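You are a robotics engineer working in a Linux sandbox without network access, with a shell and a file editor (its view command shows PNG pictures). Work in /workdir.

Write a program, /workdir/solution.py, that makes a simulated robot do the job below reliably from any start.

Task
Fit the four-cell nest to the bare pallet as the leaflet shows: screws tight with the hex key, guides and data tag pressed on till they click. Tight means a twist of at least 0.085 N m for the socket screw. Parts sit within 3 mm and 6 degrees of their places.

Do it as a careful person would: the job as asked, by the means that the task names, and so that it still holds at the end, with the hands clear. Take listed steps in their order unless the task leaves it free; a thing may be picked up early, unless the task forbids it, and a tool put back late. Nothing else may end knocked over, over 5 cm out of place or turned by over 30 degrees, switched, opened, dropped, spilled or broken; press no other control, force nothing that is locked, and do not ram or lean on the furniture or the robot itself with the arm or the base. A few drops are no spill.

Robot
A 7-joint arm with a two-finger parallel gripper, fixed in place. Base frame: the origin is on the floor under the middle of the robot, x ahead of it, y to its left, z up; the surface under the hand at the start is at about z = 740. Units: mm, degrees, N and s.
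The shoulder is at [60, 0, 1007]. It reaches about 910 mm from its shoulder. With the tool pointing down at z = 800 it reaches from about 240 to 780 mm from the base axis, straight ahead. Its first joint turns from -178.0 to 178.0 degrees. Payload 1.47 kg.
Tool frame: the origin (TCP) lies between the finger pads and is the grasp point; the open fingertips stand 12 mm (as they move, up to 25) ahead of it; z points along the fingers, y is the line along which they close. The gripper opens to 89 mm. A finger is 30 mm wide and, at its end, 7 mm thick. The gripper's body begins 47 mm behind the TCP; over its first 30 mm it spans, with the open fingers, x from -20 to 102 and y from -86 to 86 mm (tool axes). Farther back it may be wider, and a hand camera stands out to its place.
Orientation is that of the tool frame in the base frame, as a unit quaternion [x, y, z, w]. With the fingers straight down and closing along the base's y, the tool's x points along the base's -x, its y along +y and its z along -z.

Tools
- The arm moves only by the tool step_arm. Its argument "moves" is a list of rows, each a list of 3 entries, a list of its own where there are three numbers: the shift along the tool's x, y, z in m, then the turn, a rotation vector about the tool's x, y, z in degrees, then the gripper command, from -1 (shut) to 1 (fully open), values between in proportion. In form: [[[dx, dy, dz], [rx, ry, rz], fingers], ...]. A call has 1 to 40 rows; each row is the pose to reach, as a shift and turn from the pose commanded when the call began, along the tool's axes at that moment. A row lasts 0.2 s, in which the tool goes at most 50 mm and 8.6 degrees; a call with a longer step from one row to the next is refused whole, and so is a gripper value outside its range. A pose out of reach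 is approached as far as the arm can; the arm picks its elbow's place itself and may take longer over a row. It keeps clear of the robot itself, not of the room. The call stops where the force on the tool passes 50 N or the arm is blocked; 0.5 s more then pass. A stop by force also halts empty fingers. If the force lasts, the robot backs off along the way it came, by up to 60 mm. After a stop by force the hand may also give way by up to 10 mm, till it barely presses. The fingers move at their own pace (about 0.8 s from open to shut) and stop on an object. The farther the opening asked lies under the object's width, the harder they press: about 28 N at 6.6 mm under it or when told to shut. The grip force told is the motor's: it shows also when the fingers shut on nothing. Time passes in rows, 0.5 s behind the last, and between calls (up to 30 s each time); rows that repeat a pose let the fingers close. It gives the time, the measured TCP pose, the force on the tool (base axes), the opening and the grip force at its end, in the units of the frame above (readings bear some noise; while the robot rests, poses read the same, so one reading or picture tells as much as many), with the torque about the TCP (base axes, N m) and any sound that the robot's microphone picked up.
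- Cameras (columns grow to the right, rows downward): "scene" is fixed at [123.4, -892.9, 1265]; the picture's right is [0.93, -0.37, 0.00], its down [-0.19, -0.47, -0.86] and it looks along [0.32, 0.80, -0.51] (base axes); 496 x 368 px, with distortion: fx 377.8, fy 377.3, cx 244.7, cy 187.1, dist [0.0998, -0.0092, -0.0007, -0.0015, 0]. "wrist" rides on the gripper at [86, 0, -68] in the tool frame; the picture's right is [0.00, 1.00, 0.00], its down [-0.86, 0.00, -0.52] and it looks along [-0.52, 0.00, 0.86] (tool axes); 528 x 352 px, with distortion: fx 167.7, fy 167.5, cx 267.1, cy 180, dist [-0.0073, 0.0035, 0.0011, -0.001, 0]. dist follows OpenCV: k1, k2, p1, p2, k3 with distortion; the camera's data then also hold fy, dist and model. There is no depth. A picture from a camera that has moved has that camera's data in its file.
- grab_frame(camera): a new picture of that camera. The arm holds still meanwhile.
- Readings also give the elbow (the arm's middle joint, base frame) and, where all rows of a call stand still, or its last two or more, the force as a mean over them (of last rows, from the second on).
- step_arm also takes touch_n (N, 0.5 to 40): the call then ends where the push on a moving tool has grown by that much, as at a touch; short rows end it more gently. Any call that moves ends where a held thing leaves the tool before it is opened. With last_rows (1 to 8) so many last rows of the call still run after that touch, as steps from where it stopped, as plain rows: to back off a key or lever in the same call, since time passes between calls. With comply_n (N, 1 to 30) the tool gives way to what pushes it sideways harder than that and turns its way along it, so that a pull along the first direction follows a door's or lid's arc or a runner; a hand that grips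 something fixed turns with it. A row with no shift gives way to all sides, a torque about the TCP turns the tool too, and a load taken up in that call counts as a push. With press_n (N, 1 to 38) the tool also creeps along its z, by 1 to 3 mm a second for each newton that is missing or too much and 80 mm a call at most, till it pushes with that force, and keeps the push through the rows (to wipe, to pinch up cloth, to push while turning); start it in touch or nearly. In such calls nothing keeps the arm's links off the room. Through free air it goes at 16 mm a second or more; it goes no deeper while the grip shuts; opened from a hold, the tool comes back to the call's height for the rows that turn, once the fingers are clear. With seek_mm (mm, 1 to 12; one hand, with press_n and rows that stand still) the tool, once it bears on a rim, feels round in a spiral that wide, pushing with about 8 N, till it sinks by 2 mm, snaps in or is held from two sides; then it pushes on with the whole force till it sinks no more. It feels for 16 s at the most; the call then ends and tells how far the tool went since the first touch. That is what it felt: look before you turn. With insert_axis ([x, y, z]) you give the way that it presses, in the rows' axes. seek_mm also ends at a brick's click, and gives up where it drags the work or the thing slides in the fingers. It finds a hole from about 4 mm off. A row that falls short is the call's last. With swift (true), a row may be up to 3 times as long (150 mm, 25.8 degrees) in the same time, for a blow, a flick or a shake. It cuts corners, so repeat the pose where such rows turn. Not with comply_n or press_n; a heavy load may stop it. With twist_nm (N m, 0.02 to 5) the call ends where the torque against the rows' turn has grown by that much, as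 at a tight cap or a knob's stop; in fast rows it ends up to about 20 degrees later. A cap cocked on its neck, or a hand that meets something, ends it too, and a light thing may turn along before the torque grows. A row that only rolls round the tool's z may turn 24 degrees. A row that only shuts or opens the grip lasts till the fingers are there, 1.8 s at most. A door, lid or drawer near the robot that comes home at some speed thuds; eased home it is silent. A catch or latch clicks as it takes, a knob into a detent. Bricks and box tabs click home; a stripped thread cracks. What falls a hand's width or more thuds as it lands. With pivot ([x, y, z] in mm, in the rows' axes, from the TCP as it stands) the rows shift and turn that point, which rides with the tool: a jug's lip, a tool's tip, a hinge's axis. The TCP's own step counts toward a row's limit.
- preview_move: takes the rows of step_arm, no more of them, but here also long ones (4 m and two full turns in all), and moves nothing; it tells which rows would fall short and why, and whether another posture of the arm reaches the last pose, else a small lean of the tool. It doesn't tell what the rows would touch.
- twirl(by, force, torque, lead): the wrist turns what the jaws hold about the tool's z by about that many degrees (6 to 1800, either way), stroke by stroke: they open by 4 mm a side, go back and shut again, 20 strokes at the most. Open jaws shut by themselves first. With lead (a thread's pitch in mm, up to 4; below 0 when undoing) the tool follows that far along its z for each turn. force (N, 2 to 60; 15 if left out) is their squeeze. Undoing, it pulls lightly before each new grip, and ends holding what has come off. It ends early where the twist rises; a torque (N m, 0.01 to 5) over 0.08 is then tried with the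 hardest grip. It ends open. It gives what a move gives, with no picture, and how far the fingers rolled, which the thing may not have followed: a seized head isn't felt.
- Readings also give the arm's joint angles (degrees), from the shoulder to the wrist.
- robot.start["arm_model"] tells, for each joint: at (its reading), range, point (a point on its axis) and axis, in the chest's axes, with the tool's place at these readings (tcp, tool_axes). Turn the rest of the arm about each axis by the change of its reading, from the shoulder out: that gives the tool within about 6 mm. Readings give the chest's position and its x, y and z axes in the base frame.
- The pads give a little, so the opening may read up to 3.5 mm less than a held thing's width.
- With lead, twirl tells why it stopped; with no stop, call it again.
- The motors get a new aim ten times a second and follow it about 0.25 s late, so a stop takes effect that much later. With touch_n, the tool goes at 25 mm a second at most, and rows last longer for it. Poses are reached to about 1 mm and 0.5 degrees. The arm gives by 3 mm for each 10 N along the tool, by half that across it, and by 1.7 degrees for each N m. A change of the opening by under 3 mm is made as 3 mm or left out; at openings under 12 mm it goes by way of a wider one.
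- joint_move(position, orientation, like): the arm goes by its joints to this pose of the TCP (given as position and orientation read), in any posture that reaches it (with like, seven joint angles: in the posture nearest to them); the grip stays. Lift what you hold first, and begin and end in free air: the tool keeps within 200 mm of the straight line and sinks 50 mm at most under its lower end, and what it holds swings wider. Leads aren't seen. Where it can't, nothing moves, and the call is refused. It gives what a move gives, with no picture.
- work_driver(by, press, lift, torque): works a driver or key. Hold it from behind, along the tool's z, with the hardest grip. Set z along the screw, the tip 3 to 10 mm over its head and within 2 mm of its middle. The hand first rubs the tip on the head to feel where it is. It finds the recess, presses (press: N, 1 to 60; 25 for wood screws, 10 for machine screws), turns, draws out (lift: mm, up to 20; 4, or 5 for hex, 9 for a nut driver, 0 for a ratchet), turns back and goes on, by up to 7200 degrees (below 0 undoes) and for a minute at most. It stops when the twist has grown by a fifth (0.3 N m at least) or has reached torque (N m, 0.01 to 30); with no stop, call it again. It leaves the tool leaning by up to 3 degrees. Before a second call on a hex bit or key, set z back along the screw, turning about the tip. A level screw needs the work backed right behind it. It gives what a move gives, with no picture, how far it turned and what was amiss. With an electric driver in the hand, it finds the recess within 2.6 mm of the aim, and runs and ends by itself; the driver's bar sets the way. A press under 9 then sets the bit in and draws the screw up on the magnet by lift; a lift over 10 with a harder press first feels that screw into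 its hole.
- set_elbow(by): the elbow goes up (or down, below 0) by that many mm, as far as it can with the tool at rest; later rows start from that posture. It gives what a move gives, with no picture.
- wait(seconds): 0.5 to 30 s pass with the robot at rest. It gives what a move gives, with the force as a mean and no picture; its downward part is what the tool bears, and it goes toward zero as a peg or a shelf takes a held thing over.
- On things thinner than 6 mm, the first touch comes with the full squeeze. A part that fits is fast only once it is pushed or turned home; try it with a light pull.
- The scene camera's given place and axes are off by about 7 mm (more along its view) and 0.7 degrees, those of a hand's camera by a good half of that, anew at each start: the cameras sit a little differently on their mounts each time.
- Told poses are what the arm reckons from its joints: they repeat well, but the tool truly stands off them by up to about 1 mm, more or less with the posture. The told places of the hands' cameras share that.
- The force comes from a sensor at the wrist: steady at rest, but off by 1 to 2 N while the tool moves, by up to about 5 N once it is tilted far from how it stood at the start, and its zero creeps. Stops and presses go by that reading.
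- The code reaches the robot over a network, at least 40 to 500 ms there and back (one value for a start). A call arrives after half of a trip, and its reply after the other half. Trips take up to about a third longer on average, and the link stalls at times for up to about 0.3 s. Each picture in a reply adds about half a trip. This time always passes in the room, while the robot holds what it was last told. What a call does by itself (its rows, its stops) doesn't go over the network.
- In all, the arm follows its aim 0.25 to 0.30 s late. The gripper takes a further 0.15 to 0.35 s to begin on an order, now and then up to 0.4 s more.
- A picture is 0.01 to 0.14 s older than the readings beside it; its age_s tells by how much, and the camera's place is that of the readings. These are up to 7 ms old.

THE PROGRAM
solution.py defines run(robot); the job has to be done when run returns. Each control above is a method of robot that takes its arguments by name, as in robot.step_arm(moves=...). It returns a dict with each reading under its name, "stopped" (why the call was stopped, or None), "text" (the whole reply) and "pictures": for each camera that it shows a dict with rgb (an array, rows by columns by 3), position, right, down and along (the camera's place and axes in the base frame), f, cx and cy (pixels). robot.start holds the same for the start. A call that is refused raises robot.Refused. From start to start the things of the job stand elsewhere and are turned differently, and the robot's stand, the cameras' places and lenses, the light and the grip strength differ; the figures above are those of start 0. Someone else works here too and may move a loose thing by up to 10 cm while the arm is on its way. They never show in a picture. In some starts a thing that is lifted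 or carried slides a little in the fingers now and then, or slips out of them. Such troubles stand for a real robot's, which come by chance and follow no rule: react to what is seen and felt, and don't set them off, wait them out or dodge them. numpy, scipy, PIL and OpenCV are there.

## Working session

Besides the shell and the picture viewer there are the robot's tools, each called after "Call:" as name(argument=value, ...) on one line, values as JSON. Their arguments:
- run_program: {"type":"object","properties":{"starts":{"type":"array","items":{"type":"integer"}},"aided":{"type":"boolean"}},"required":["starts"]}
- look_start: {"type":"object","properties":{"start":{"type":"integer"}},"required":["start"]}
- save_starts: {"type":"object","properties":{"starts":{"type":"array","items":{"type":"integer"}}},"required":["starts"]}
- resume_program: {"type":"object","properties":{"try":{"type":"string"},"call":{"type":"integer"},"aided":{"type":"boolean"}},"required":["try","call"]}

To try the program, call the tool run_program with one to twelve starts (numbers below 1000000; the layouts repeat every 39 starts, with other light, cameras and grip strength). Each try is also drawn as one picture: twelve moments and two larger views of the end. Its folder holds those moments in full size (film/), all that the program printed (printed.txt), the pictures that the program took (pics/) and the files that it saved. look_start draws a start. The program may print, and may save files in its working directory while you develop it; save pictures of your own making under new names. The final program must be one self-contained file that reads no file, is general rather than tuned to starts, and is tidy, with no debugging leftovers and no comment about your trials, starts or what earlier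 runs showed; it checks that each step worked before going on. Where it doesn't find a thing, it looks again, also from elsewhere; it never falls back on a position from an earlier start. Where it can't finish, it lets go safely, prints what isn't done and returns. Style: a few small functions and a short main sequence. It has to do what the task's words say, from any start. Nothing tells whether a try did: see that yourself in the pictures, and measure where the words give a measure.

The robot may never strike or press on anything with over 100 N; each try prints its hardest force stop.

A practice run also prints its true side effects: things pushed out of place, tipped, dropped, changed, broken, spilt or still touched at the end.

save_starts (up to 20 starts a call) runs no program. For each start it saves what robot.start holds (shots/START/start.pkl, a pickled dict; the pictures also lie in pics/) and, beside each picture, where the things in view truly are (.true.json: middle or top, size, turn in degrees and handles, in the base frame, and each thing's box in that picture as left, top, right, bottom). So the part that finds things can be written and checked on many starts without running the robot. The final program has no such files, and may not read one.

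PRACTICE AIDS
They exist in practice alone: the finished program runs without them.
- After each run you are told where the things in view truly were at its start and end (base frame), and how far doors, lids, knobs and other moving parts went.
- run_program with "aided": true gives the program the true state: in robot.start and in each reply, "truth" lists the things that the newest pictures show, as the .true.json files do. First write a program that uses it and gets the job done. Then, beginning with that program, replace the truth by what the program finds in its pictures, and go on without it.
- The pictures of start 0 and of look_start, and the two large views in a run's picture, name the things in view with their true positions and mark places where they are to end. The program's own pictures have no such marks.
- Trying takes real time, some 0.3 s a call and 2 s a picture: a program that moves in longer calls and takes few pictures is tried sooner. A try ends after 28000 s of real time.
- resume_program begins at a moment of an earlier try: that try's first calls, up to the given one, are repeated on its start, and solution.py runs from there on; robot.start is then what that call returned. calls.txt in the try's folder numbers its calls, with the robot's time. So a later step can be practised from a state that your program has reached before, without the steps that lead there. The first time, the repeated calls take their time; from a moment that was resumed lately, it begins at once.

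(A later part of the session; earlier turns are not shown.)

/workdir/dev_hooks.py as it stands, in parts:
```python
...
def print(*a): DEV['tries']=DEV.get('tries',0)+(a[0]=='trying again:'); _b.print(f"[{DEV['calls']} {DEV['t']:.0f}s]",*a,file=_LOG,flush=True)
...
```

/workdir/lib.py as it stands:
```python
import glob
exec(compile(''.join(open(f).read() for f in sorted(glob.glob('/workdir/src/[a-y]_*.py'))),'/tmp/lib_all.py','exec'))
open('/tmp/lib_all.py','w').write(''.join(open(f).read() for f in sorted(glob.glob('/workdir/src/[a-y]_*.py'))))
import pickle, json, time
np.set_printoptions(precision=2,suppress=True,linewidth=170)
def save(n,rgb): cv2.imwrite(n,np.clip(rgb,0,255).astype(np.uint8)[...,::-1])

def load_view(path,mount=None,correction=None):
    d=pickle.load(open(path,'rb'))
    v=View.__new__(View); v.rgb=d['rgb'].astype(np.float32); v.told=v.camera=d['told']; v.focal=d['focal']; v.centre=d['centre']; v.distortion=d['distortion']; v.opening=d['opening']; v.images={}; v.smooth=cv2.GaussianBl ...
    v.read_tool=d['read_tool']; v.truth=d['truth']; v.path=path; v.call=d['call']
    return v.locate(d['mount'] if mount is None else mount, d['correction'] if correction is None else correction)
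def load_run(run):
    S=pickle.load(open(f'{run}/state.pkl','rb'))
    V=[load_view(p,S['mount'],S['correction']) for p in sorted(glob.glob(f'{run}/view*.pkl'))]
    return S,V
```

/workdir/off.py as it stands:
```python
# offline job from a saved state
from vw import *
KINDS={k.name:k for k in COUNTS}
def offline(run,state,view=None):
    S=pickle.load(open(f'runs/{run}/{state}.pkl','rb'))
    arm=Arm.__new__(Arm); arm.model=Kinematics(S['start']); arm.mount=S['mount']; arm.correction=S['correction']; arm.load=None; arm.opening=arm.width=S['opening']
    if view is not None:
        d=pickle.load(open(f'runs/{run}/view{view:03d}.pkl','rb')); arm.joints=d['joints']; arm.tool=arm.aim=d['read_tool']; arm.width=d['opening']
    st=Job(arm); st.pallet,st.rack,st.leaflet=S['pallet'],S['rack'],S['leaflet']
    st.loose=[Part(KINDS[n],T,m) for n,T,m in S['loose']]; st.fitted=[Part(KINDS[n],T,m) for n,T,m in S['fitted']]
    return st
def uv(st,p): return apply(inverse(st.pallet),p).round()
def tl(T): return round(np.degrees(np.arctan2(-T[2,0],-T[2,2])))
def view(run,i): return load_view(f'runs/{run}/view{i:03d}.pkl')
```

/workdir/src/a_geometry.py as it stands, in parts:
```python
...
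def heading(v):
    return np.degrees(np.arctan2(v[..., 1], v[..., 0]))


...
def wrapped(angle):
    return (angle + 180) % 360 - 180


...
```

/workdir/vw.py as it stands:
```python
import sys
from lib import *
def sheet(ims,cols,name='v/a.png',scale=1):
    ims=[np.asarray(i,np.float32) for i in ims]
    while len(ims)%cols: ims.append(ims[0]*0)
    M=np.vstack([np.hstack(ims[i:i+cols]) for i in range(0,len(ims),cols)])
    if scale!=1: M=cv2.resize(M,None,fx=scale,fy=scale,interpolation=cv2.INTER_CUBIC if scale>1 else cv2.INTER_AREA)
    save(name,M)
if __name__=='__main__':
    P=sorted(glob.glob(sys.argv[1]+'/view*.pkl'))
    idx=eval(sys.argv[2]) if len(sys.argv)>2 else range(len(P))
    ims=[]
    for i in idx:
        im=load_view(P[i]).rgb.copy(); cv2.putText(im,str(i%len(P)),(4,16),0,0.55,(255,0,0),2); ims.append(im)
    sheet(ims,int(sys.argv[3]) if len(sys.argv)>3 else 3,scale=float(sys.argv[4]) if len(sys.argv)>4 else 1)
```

```bash
cd /workdir; cat > lg.sh <<'EOF'
#!/bin/bash
# lg.sh run -> short log
grep -v -E "near |felt |pressed|rub |inhand|hold |width |is_tight|step_arm.*(snap|torque grew)|key tip|way in True|MOVED hex" runs/$1/log.txt | sed -E 's/ +/ /g; s/true-est//; s/\. / /g; s/\.\]/]/g' | cut -c1-${2:-170}
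EOF
chmod +x lg.sh; ./lg.sh 030_start0 | tail -n +3; echo; ./lg.sh 030_start5 | tail -n +3;  echo; ./lg.sh 030_start6 | tail -n +3
```

```text
[31 56s] === advance rail [ 0 45 11]
[35 81s] take rail [-411 20 -19] m1.00 cost 1.2 w 28 43 tilts -8 -7 to [ 0 45 11] view 15
[52 107s] DONE rail  [ 0.32 -0.11 -0.04] tilt 0 0.0 yaw -90.0 -90.0 
[52 107s] === advance rail [ 0 -45 11]
[57 117s] take rail [-268 27 -19] m1.00 cost 1.2 w 28 43 tilts 7 7 to [ 0 -45 11] view 20
[76 148s] DONE rail  [ 0.32 -0.07 -0.04] tilt 0 0.0 yaw -90.0 -90.0 
[76 148s] === advance screw [108 45 16]
[81 161s] take screw [ 415 -178 -26] m0.88 cost 3.9 w 10 25 tilts 18 -68 to [108 45 31] view 25
[100 192s] DONE screw  [ 0.27 -0.11 -0.04] tilt 0 0.0 yaw -92.0 -90.0 
[100 192s] === advance screw [-108 45 16]
[106 204s] take screw [ 235 -180 -26] m0.89 cost 4.0 w 10 25 tilts 33 -53 to [-108 45 31] view 30
[124 236s] DONE screw  [ 0.38 -0.11 -0.04] tilt 0 0.0 yaw 121.0 -90.0 
[124 236s] === advance screw [108 -45 16]
[130 250s] SHOVE screw [422 0 -22] [ 0 -45 0] False 0 0
[143 279s] SHOVE screw [221 237 -26] [-29 -69 0] False 0 -25
[156 311s] take screw [231 204 -26] m0.87 cost 2.6 w 10 25 tilts -48 38 to [108 -45 27] view 39
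[175 340s] DONE screw  [ 0.27 -0.07 -0.04] tilt 0 0.0 yaw -124.0 -90.0 
[175 340s] === advance screw [-108 -45 16]
[179 349s] SHOVE screw [417 -5 -22] [27 0 0] False 0 -55
[190 371s] take screw [450 -12 -26] m0.91 cost 4.8 w 34 41 tilts 0 0 to [-165 70 4] view 46
[208 408s] take screw [-165 69 4] m0.90 cost 3.1 w 10 25 tilts 48 -38 to [-108 -45 27] view 49
[218 430s] joint_move {} [452.0, 25.2, 873.4] F [-1.3, -0.2, -1.6] w 0.0 ['stopped: the held thing left the tool']
[218 430s] trying again: it slipped out of the fingers
[218 430s] LOOK FOR {'screw': 1} view 50
[224 437s] still missing {}
[228 444s] take screw [-107 21 4] m0.91 cost 5.3 w 34 41 tilts 0 0 to [-165 70 4] view 55
[247 484s] take screw [-165 70 4] m0.90 cost 3.0 w 10 25 tilts -48 38 to [-108 -45 27] view 58
[265 516s] DONE screw  [ 0.38 -0.07 -0.04] tilt 0 0.0 yaw -58.0 -90.0 
[265 516s] === tighten screw [108 45 16]
[271 526s] take hex key [389 31 26] m0.76 cost 0.0 w 18 33 tilts 2 0 to [390 30 26] view 63
[318 648s] DONE screw  [ 0.27 -0.11 -5.04] tilt 0 0.0 yaw 59.0 -90.0 
[318 648s] === tighten screw [-108 45 16]
[345 730s] trying again: the key has shifted in the fingers
[346 732s] PUT BACK
[361 761s] take hex key [390 30 26] m0.79 cost 0.0 w 18 33 tilts 0 0 to [390 30 26] view 80
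[383 807s] DONE screw  [ 0.38 -0.11 -5.04] tilt 0 0.0 yaw -88.0 -90.0 
[383 807s] === tighten screw [108 -45 16]
[421 917s] DONE screw  [ 0.27 -0.07 -5.04] tilt 0 0.0 yaw 26.0 -90.0 
[421 917s] === tighten screw [-108 -45 16]
[453 1013s] trying again: the key has shifted in the fingers
[454 1015s] PUT BACK
[469 1042s] take hex key [390 30 26] m0.79 cost 0.0 w 18 33 tilts 0 0 to [390 30 26] view 100
[486 1073s] DONE screw  [ 0.38 -0.07 -5.04] tilt 0 0.0 yaw 89.0 -90.0 
[486 1073s] === advance hex key [390 30 26]
[486 1073s] PUT BACK
[496 1090s] DONE hex key  [ 1.1 -0.19 -0.04] tilt 0 0.0 yaw 0.0 -0.0 
[496 1090s] === advance side guide [ 0 85 20]
[503 1101s] take side guide [-253 -175 -21] m0.88 cost 1.1 w 64 79 tilts 7 8 to [-290 50 -21] view 106
[520 1138s] take side guide [-289 50 -20] m0.70 cost 3.5 w 64 79 tilts -58 30 to [ 0 85 20] view 109
[535 1167s] step_arm {'press_n': 10, 'seek_mm': 4} [596.9, -94.8, 806.2] F [0.1, 1.2, 2.2] w 64.0 ['the tool went since the first touch: [4.2, -0.2, -9.8]', 'stopped in r
[548 1188s] DONE side guide  [ 1.82 -0.13 -0.04] tilt 0 0.0 yaw -90.0 -90.0 
[548 1188s] === advance side guide [ 0 -86 20]
[552 1199s] take side guide [ 1 -182 -21] m0.80 cost 5.6 w 64 71 tilts -45 45 to [-290 50 -10] view 114
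[573 1243s] take side guide [-290 50 -10] m0.83 cost 0.2 w 64 79 tilts 0 0 to [ 0 -86 20] view 117
[588 1269s] step_arm {'press_n': 10, 'seek_mm': 4} [405.4, -94.2, 796.8] F [-1.6, -0.4, 0.5] w 64.0 ['the tool went since the first touch: [-1.2, 0.3, -9.9]', 'stopped in
[602 1290s] DONE side guide  [-0.18 -0.05 -0.04] tilt 0 0.0 yaw -90.0 -90.0 
[602 1290s] === advance stop post [71 45 26]
[609 1307s] take stop post [ 44 166 -14] m0.81 cost 0.7 w 16 31 tilts 0 0 to [71 45 26] view 122
[628 1339s] DONE stop post  [ 1.29 -0.11 -0.04] tilt 0 0.0 yaw 15.0 -90.0 
[628 1339s] === advance stop post [-71 45 26]
[632 1352s] take stop post [ 139 -182 -14] m0.83 cost 0.7 w 16 31 tilts 0 0 to [-71 45 26] view 127
[650 1382s] DONE stop post  [ 0.36 -0.11 -0.04] tilt 0 0.0 yaw 131.0 -90.0 
[650 1382s] === advance stop post [ 71 -45 26]
[655 1392s] take stop post [ 196 -181 -14] m0.82 cost 0.7 w 16 31 tilts 0 0 to [ 71 -45 26] view 132
[673 1422s] DONE stop post  [ 0.29 -0.07 -0.04] tilt 0 0.0 yaw -79.0 -90.0 
[673 1422s] === advance stop post [-71 -45 26]
[677 1431s] take stop post [361 -36 -10] m0.83 cost 0.9 w 16 31 tilts 0 0 to [-71 -45 26] view 137
[695 1458s] DONE stop post  [ 1.36 -0.07 -0.04] tilt 0 0.0 yaw -90.0 -90.0 
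[695 1458s] === advance coding peg [180 -40 7]
[700 1467s] take coding peg [ 286 -152 -11] m0.85 cost 0.6 w 20 35 tilts 0 0 to [180 -40 7] view 142
[704 1474s] trying again: the coding peg has moved
[712 1488s] take coding peg [ 222 -142 -19] m0.84 cost 3.8 w 20 35 tilts -67 22 to [180 -40 7] view 147
[733 1520s] DONE coding peg  [ 1.23 -0.07 -0.04] tilt 0 0.0 yaw -101.0 -90.0 
[733 1520s] === advance data tag [-180 0 8]
[739 1529s] take data tag [-103 -171 -22] m0.77 cost 0.9 w 32 47 tilts 15 15 to [-180 0 8] view 152
[755 1558s] step_arm {'press_n': 10, 'seek_mm': 4} [487.6, 87.2, 799.3] F [-0.1, 0.3, 0.9] w 31.6 ['the tool went since the first touch: [-1.2, 0.1, -6.0]', 'stopped in r
[767 1577s] DONE data tag  [ 0.41 -0.09 -0.04] tilt 0 0.0 yaw 22.0 -90.0 
[767 1577s] the nest is fitted

[30 50s] === advance rail [ 0 45 11]
[34 74s] take rail [-264 67 -19] m1.00 cost 1.2 w 28 43 tilts -7 -7 to [ 0 45 11] view 15
[52 102s] DONE rail  [-0.46 -0.16 -0.14] tilt 0 0.0 yaw -90.0 -90.0 
[52 102s] === advance rail [ -0 -45 11]
[56 111s] take rail [-377 32 -18] m1.00 cost 1.3 w 28 43 tilts 7 7 to [ -0 -45 11] view 20
[74 139s] DONE rail  [-0.46 -0.14 -0.14] tilt 0 0.0 yaw -90.0 -90.0 
[74 139s] === advance screw [108 45 16]
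[79 152s] take screw [ 290 -160 -26] m0.84 cost 2.8 w 10 25 tilts 48 -38 to [108 45 27] view 25
[97 182s] DONE screw  [-0.48 -0.16 -0.14] tilt 0 0.0 yaw -117.0 -90.0 
[97 182s] === advance screw [-108 45 16]
[102 194s] SHOVE screw [438 23 -24] [35 44 0] True 0 0
[115 225s] take screw [451 29 -26] m0.79 cost 4.4 w 10 25 tilts 18 -68 to [-108 45 31] view 32
[134 254s] DONE screw  [-0.44 -0.16 -0.14] tilt 0 0.0 yaw -38.0 -90.0 
[134 254s] === advance screw [108 -45 16]
[140 268s] SHOVE screw [302 92 -24] [-22 31 0] True 0 0
[154 300s] SHOVE screw [282 228 -26] [ 27 -27 0] False 0 25
[165 328s] take screw [288 209 -26] m0.80 cost 4.6 w 34 41 tilts 0 0 to [-165 70 4] view 41
[185 369s] take screw [-165 70 4] m0.82 cost 2.4 w 10 25 tilts -63 22 to [108 -45 23] view 44
[205 398s] DONE screw  [-0.48 -0.14 -0.14] tilt 0 0.0 yaw 58.0 -90.0 
[205 398s] === advance screw [-108 -45 16]
[209 406s] LOOK FOR {'screw': 1} view 49
[215 416s] still missing {}
[215 416s] trying again: it is no longer where it was seen
[220 426s] LOOK FOR {'screw': 1} view 54
[230 443s] still missing {'screw': 1}
[230 443s] trying again: it is no longer where it was seen
[230 443s] LOOK FOR {'screw': 1} view 57
[236 454s] still missing {}
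[241 465s] LOOK FOR {'screw': 1} view 62
[247 471s] still missing {}
[247 471s] trying again: it is no longer where it was seen
[251 484s] LOOK FOR {} view 67
[251 484s] still missing {}
[251 484s] trying again: it is no longer where it was seen
[256 494s] LOOK FOR {} view 69
[256 494s] still missing {}
[256 494s] trying again: it is no longer where it was seen
[260 499s] LOOK FOR {'screw': 1} view 71
[266 507s] still missing {'screw': 1}
[266 507s] trying again: it is no longer where it was seen
[266 507s] LOOK FOR {'screw': 1} view 74
[272 517s] still missing {}
[276 526s] LOOK FOR {} view 79
[276 526s] still missing {}
[276 526s] trying again: it is no longer where it was seen
[280 534s] LOOK FOR {} view 81
[280 534s] still missing {}
[280 534s] trying again: it is no longer where it was seen
[284 542s] LOOK FOR {'screw': 1} view 83
[290 549s] still missing {}
[290 549s] trying again: it is no longer where it was seen
[294 558s] LOOK FOR {'screw': 1} view 88
[300 567s] still missing {}
[300 567s] trying again: it is no longer where it was seen
[300 567s] many attempts have failed; not done: fit a screw, tighten a screw, tighten a screw, tighten a screw, tighten a screw, put the key back, fit a side guide, fit a

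[31 53s] === advance rail [-0 45 11]
[35 81s] take rail [-284 -52 -19] m0.83 cost 1.2 w 28 43 tilts -8 -7 to [-0 45 11] view 15
[43 98s] joint_move {} [321.6, 490.2, 863.4] F [7.0, -2.6, 1.9] w 0.0 ['stopped: the held thing left the tool']
[43 98s] trying again: it slipped out of the fingers
[43 98s] LOOK FOR {'rail': 1} view 16
[49 105s] still missing {}
[53 113s] take rail [-394 66 -18] m1.00 cost 1.3 w 28 43 tilts -15 -15 to [-0 45 11] view 21
[63 133s] joint_move {} [222.9, 664.9, 834.3] F [3.6, -0.2, 1.7] w 0.0 ['stopped: the held thing left the tool']
[63 133s] trying again: it slipped out of the fingers
[63 133s] LOOK FOR {'rail': 1} view 22
[69 142s] still missing {}
[73 150s] take rail [-356 77 -19] m1.00 cost 1.3 w 28 43 tilts -15 -15 to [-0 45 11] view 27
[92 181s] DONE rail  [ 0.6 0.33 -0.14] tilt 0 0.0 yaw 135.0 -45.0 
[92 181s] === advance rail [ -0 -45 11]
[97 189s] take rail [-201 10 12] m1.00 cost 2.2 w 28 43 tilts 8 7 to [ -0 -45 11] view 32
[105 204s] step_arm {} [222.0, 530.5, 845.5] F [0.0, -0.3, -0.1] w 0.0 ['stopped in row 3: the held thing left the tool']
[105 204s] trying again: it slipped out of the fingers
[105 204s] LOOK FOR {'rail': 1} view 33
[111 213s] still missing {}
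[115 223s] SHOVE rail [-0 45 11] [ 49 -48 0] False 50 0
[131 262s] SHOVE rail [-0 45 11] [ 49 -49 0] False 0 25
[143 295s] LOOK FOR {'rail': 1} view 44
[149 304s] still missing {}
[149 304s] trying again: it is no longer where it was seen
[153 312s] SHOVE rail [-0 45 11] [ 49 -49 0] False 0 25
[164 344s] LOOK FOR {'rail': 1} view 51
[170 353s] still missing {'rail': 1}
[170 353s] trying again: it is no longer where it was seen
[170 353s] LOOK FOR {'rail': 1} view 54
[176 362s] still missing {}
[180 370s] SHOVE rail [-0 44 11] [ 49 -48 0] False 0 -25
[191 400s] LOOK FOR {'rail': 1} view 61
[197 409s] still missing {}
[197 409s] trying again: it is no longer where it was seen
[201 417s] SHOVE rail [-0 44 12] [ 49 -48 0] False 0 -25
[212 448s] LOOK FOR {'rail': 1} view 68
[218 457s] still missing {'rail': 1}
[218 457s] trying again: it is no longer where it was seen
[218 457s] LOOK FOR {'rail': 1} view 71
[224 466s] still missing {}
[224 466s] many attempts have failed; not done: fit a rail, fit a screw, fit a screw, fit a screw, fit a screw, tighten a screw, tighten a screw, tighten a screw, tighten
```

```bash
cd /workdir && grep -A12 "=== advance coding" runs/030_start0/log.txt | cut -c1-150; cat > tr.py <<'EOF'
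# tr.py run name a b : truth of a thing in views a..b (pallet frame)
from off import *
run,name,a,b=sys.argv[1],sys.argv[2],int(sys.argv[3]),int(sys.argv[4])
st=offline(run,'state'); last=None
for i in range(a,b):
    try: v=view(run,i)
    except FileNotFoundError: break
    L=[(uv(st,t['centre']).astype(int).tolist(),round(wrapped(t['yaw']-heading(st.pallet[:3,0]))),t['tilt']) for t in v.truth if name in t['name']]
    if L!=last: print(i,'call',v.call,*L)
    last=L
EOF
python3 tr.py 030_start0 peg 135 150; python3 tr.py 030_start6 rail 12 50; sed -n 3,32p runs/030_start6/log.txt | cut -c1-170; python3 vw.py runs/030_start6 "[15,16,21,22,32,33]" 3 0.9
```

```text
[695 1458s] === advance coding peg [180. -40.   7.]
[700 1467s] take coding peg [ 286. -152.  -11.] m0.85 cost 0.6 w 20 35 tilts 0 0 to [180. -40.   7.] view 142
[704 1474s]     near 142 [0. 0. 0.] m0.00
[704 1474s] trying again: the coding peg has moved
[712 1488s] take coding peg [ 222. -142.  -19.] m0.84 cost 3.8 w 20 35 tilts -67 22 to [180. -40.   7.] view 147
[715 1492s]     near 147 [ 0.5  0.6 -0. ] m0.75
[717 1498s]     felt -2.1
[720 1502s]    width 19.6
[724 1507s]     hold coding peg true-est [ 0.46 -1.55 -2.15] tilt 0 0.3 yaw -101.0 90.0 ('in tool', array([-0.6,  0.5,  2.6]))
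[724 1507s]     inhand fit 148 [-0.   0.6  1.7] [-0.8 -0.4 -0.1] 0.81 tilt 22
[727 1511s]     felt 1.4
[728 1513s]     pressed (5, 0.6) {} [-0.2 -0.1 -4.5] [-0.2  2.7 -1.9]
[728 1513s]     way in True
135 call 675 ([286, -152, -11], -19, 0)
142 call 704 ([222, -142, -20], -99, 90)
148 call 724 ([181, -40, 50], -11, 0)
149 call 733 ([180, -39, 7], -11, 0)
12 call 31 ([-283, -53, -19], 88, 0) ([-394, 66, -19], -68, 0)
16 call 45 ([-200, 10, 11], 57, 0) ([-394, 66, -19], -68, 0)
22 call 65 ([-200, 10, 11], 57, 0) ([-355, 78, -19], -78, 0)
28 call 84 ([-200, 10, 11], 57, 0) ([0, 46, 55], 180, 0)
29 call 92 ([-200, 10, 11], 57, 0) ([0, 46, 11], 180, 0)
33 call 107 ([-201, 7, 11], 58, 0) ([0, 46, 11], 180, 0)
49 call 162 ([-201, 7, 11], 58, 0) ([0, 44, 11], 180, 0)
[31 53s] set up [('rail', [-284.0, -52.0, -19.0], np.float64(1.0)), ('rail', [-394.0, 66.0, -19.0], np.float64(1.0)), ('x key', [390.0, 30.0, 26.0], np.float64(0.86)), ('
[31 53s] === advance rail [-0. 45. 11.]
[35 81s]     near 13 [-0.1  0.1  0.1] m0.83
[35 81s] take rail [-284.  -52.  -19.] m0.83 cost 1.2 w 28 43 tilts -8 -7 to [-0. 45. 11.] view 15
[38 88s]     near 15 [-0.2  0.1 -0.1] m1.00
[40 93s]     felt None
[42 96s]    width 27.9
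[43 98s]      joint_move {} [321.6, 490.2, 863.4] F [7.0, -2.6, 1.9] w 0.0 ['stopped: the held thing left the tool']
[43 98s] trying again: it slipped out of the fingers
[43 98s] LOOK FOR {'rail': 1} view 16
[49 105s]    still missing {}
[53 113s]     near 19 [0.1 0.5 0.3] m1.00
[53 113s] take rail [-394.   66.  -18.] m1.00 cost 1.3 w 28 43 tilts -15 -15 to [-0. 45. 11.] view 21
[57 122s]     near 21 [ 0.  -0.1 -0.2] m1.00
[59 127s]     felt -1.8
[62 131s]    width 27.9
[63 133s]      joint_move {} [222.9, 664.9, 834.3] F [3.6, -0.2, 1.7] w 0.0 ['stopped: the held thing left the tool']
[63 133s] trying again: it slipped out of the fingers
[63 133s] LOOK FOR {'rail': 1} view 22
[69 142s]    still missing {}
[73 150s]     near 25 [-0.   0.3  0. ] m1.00
[73 150s] take rail [-356.   77.  -19.] m1.00 cost 1.3 w 28 43 tilts -15 -15 to [-0. 45. 11.] view 27
[76 156s]     near 27 [ 0.1 -0.2 -0.1] m1.00
[78 161s]     felt -1.8
[81 165s]    width 27.9
[84 169s]     hold rail true-est [ 0.47  0.29 -1.29] tilt 0 0.3 yaw 135.0 -45.2 ('in tool', array([-0.2, -0.5,  1.3]))
[84 169s]     inhand fit 28 [ 0.1  0.5 -0.3] [ 0.  -0.5  0.1] 0.67 tilt -15
[87 174s]     felt None
[89 177s]     pressed (8,) {} [ 0.   0.4 -0.3] [-1.3 -3.3  5.9]
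[92 181s]     near 29 [-0.4  0.3  0.4] m1.00
```

View /workdir/v/a.png

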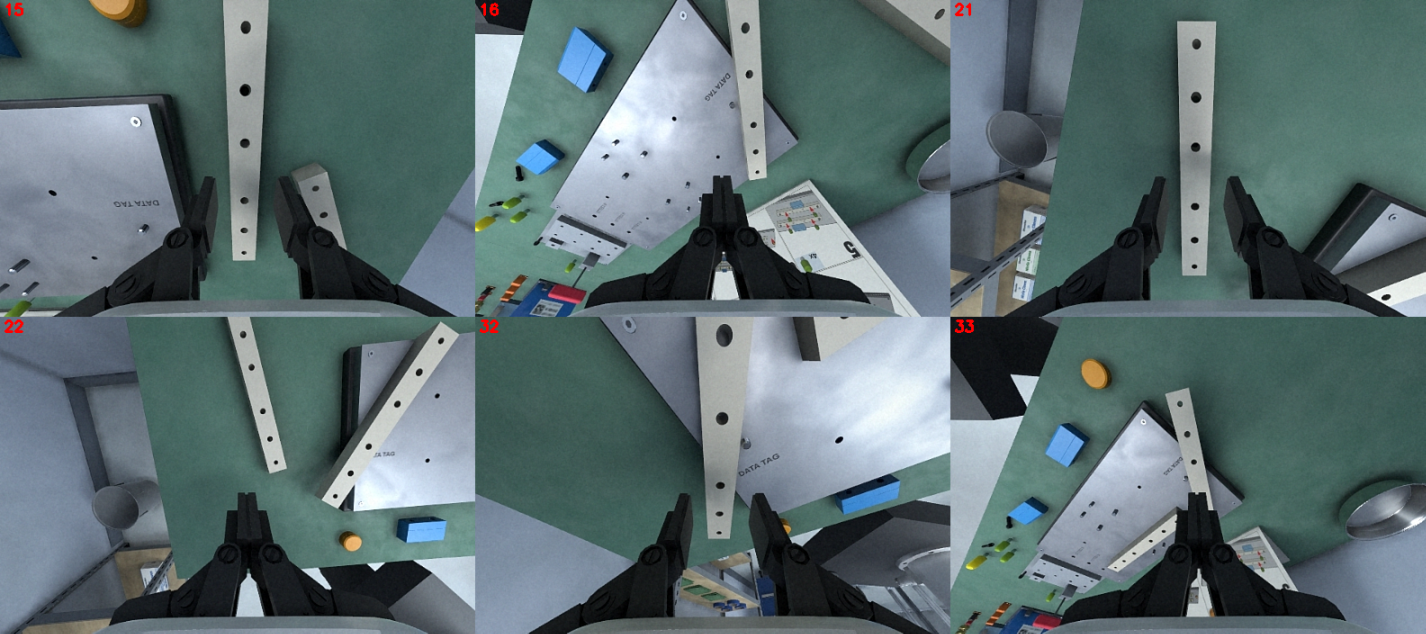

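```bash
cd /workdir && sed -n 2p runs/030_start5/log.txt | cut -c1-50;  grep "set up" runs/030_start5/log.txt | sed 's/np.float64//g' | cut -c300-900; python3 tr.py 030_start5 screw 12 90; python3 vw.py runs/030_start5 "[47,48,49,50,51,52,53,54,60]" 3 0.9
```

```text
[30 50s]     near 1 [-0.1 -0.1 -0. ] m0.87
(0.83)), (' post', [264.0, 161.0, -14.0], (0.84)), (' post', [253.0, -170.0, -14.0], (0.81)), (' post', [302.0, -106.0, -10.0], (0.81)), (' post', [193.0, -159.0, -14.0], (0.79)), ('screw', [290.0, -160.0, -26.0], (0.88)), ('screw', [282.0, 227.0, -26.0], (0.85)), ('screw', [301.0, 92.0, -24.0], (0.83)), ('screw', [438.0, 24.0, -24.0], (0.78))] MISSING {}
12 call 30 ([301, 91, -24], -168, 94)
13 call 32 ([290, -161, -26], -147, 85) ([301, 91, -24], -168, 94)
14 call 34 ([301, 91, -24], -168, 94)
18 call 54 ([290, -161, -26], -147, 85) ([301, 91, -24], -168, 94)
19 call 56 ([301, 91, -24], -168, 94)
23 call 76 ([290, -161, -26], -147, 85) ([301, 91, -24], -168, 94) ([438, 23, -24], 54, 93) ([281, 227, -26], 82, 85)
24 call 79 ([290, -161, -26], -147, 85) ([301, 91, -24], -168, 94)
25 call 83 ([290, -161, -26], -147, 85) ([301, 91, -24], -168, 94) ([438, 23, -24], 54, 93) ([281, 227, -26], 82, 85)
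26 call 90 ([107, 45, 72], -30, 1) ([301, 91, -24], -168, 94) ([281, 227, -26], 82, 85)
27 call 97 ([108, 45, 16], -27, 0) ([301, 91, -24], -168, 94) ([281, 227, -26], 82, 85)
28 call 100 ([301, 91, -24], -168, 94) ([438, 23, -24], 54, 93)
30 call 112 ([301, 91, -24], -168, 94) ([450, 28, -26], -38, 85) ([281, 227, -26], 82, 85)
31 call 115 ([301, 91, -24], -168, 94) ([450, 28, -26], -38, 85)
32 call 118 ([108, 45, 16], -27, 0) ([301, 91, -24], -168, 94) ([450, 28, -26], -38, 85)
33 call 127 ([301, 91, -24], -168, 94) ([-109, 44, 76], 46, 1)
34 call 134 ([301, 91, -24], -168, 94) ([-108, 45, 16], 52, 0)
35 call 137 ([108, 45, 16], -27, 0) ([301, 91, -24], -168, 94)
36 call 140 ([301, 91, -24], -168, 94)
37 call 150 ([302, 98, -26], 25, 85) ([281, 227, -26], 82, 85)
38 call 154 ([108, 45, 16], -27, 0) ([302, 98, -26], 25, 85) ([281, 227, -26], 82, 85)
39 call 163 ([108, 45, 16], -27, 0) ([302, 98, -26], 25, 85) ([287, 208, -26], 123, 85)
40 call 165 ([302, 98, -26], 25, 85) ([287, 208, -26], 123, 85)
41 call 169 ([108, 45, 16], -27, 0) ([302, 98, -26], 25, 85) ([287, 208, -26], 123, 85)
42 call 183 ([302, 98, -26], 25, 85) ([-108, 45, 16], 52, 0) ([-165, 70, 4], 138, 85)
44 call 189 ([108, 45, 16], -27, 0) ([302, 98, -26], 25, 85) ([-108, 45, 16], 52, 0) ([-165, 70, 4], 138, 85)
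45 call 198 ([108, 45, 16], -27, 0) ([302, 98, -26], 25, 85) ([107, -45, 69], 149, 1)
46 call 205 ([108, 45, 16], -27, 0) ([302, 98, -26], 25, 85) ([108, -45, 16], 148, 0)
47 call 207 ([302, 98, -26], 25, 85)
51 call 215 ([108, 45, 16], -27, 0) ([302, 98, -26], 25, 85) ([108, -45, 16], 148, 0)
53 call 220 ([302, 98, -26], 25, 85)
54 call 224 ([108, 45, 16], -27, 0) ([302, 98, -26], 25, 85) ([108, -45, 16], 148, 0)
56 call 230 ([108, 45, 16], -27, 0) ([302, 98, -26], 25, 85) ([-108, 45, 16], 52, 0) ([108, -45, 16], 148, 0)
60 call 239 ([302, 98, -26], 25, 85)
72 call 264 ([302, 98, -26], 25, 85) ([-108, 45, 16], 52, 0)
73 call 266 ([302, 98, -26], 25, 85)
74 call 268 ([302, 98, -26], 25, 85) ([-108, 45, 16], 52, 0) ([108, -45, 16], 148, 0)
75 call 270 ([108, 45, 16], -27, 0) ([302, 98, -26], 25, 85) ([-108, 45, 16], 52, 0)
76 call 272 ([108, 45, 16], -27, 0) ([302, 98, -26], 25, 85) ([-108, 45, 16], 52, 0) ([108, -45, 16], 148, 0)
77 call 274 ([302, 98, -26], 25, 85)
```

View /workdir/v/a.png

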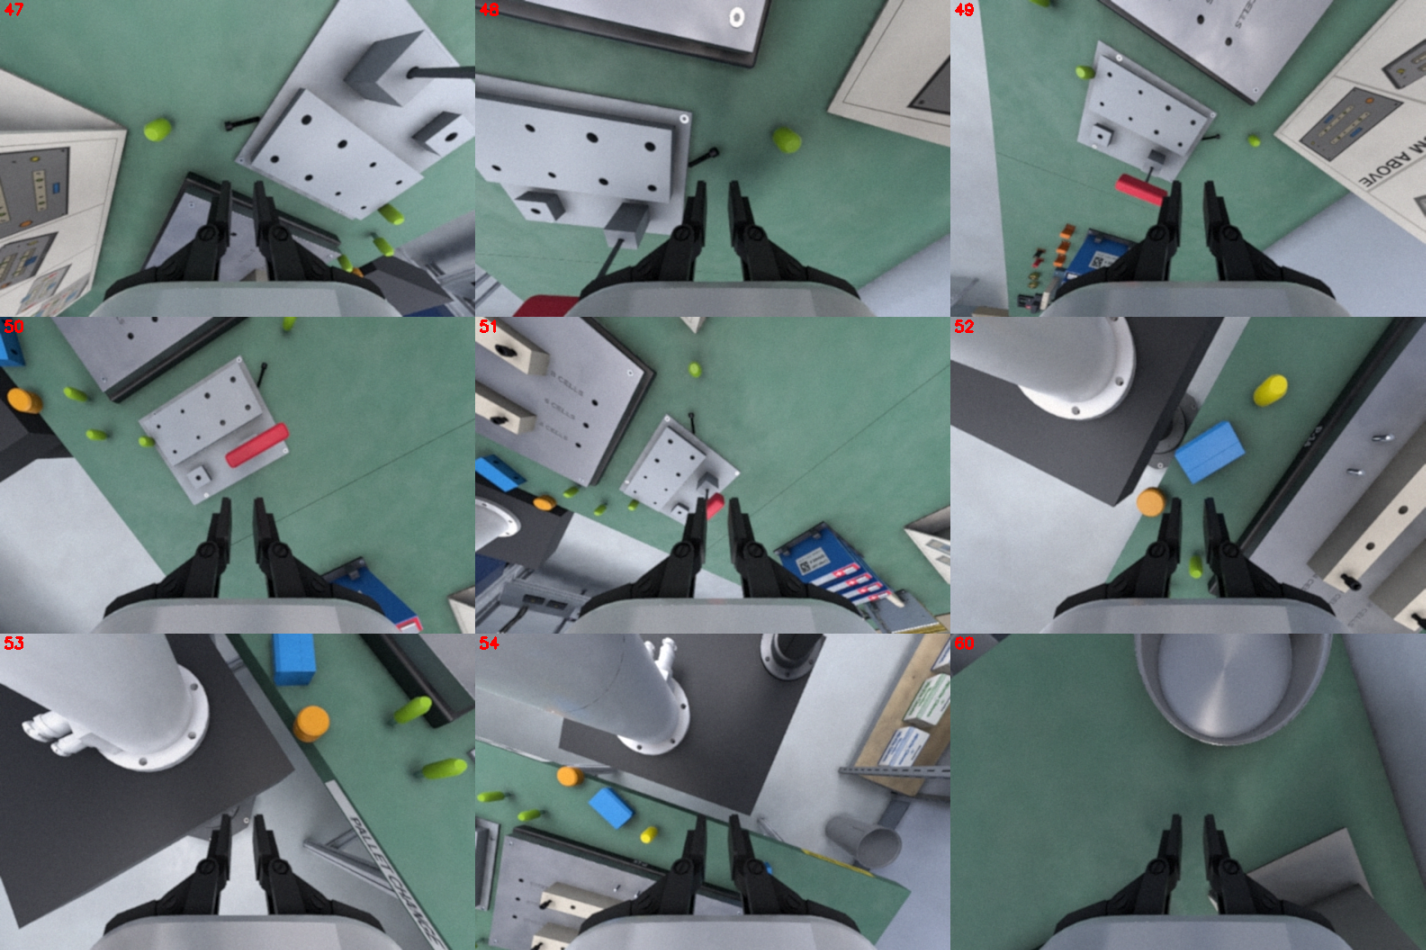

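```bash
cd /workdir && wc -l src/* && cat build.sh
```

```text
  158 src/a_geometry.py
  133 src/b_models.py
   64 src/c_kinematics.py
  157 src/d_camera.py
  206 src/e_finding.py
  177 src/f_arm.py
  180 src/g_station.py
  214 src/h_planning.py
  134 src/i_stock.py
  159 src/j_handling.py
  281 src/k_job.py
   24 src/z_main.py
 1887 total
#!/bin/bash
# build.sh [exp file]  -> dev build ; build.sh final -> clean build
cd /workdir
if [ "$1" = final ]; then cat src/[a-z]_*.py > solution.py
else cat src/[a-z]_*.py dev_hooks.py $@ > solution.py; fi
python3 -m py_compile solution.py && wc -l solution.py
```

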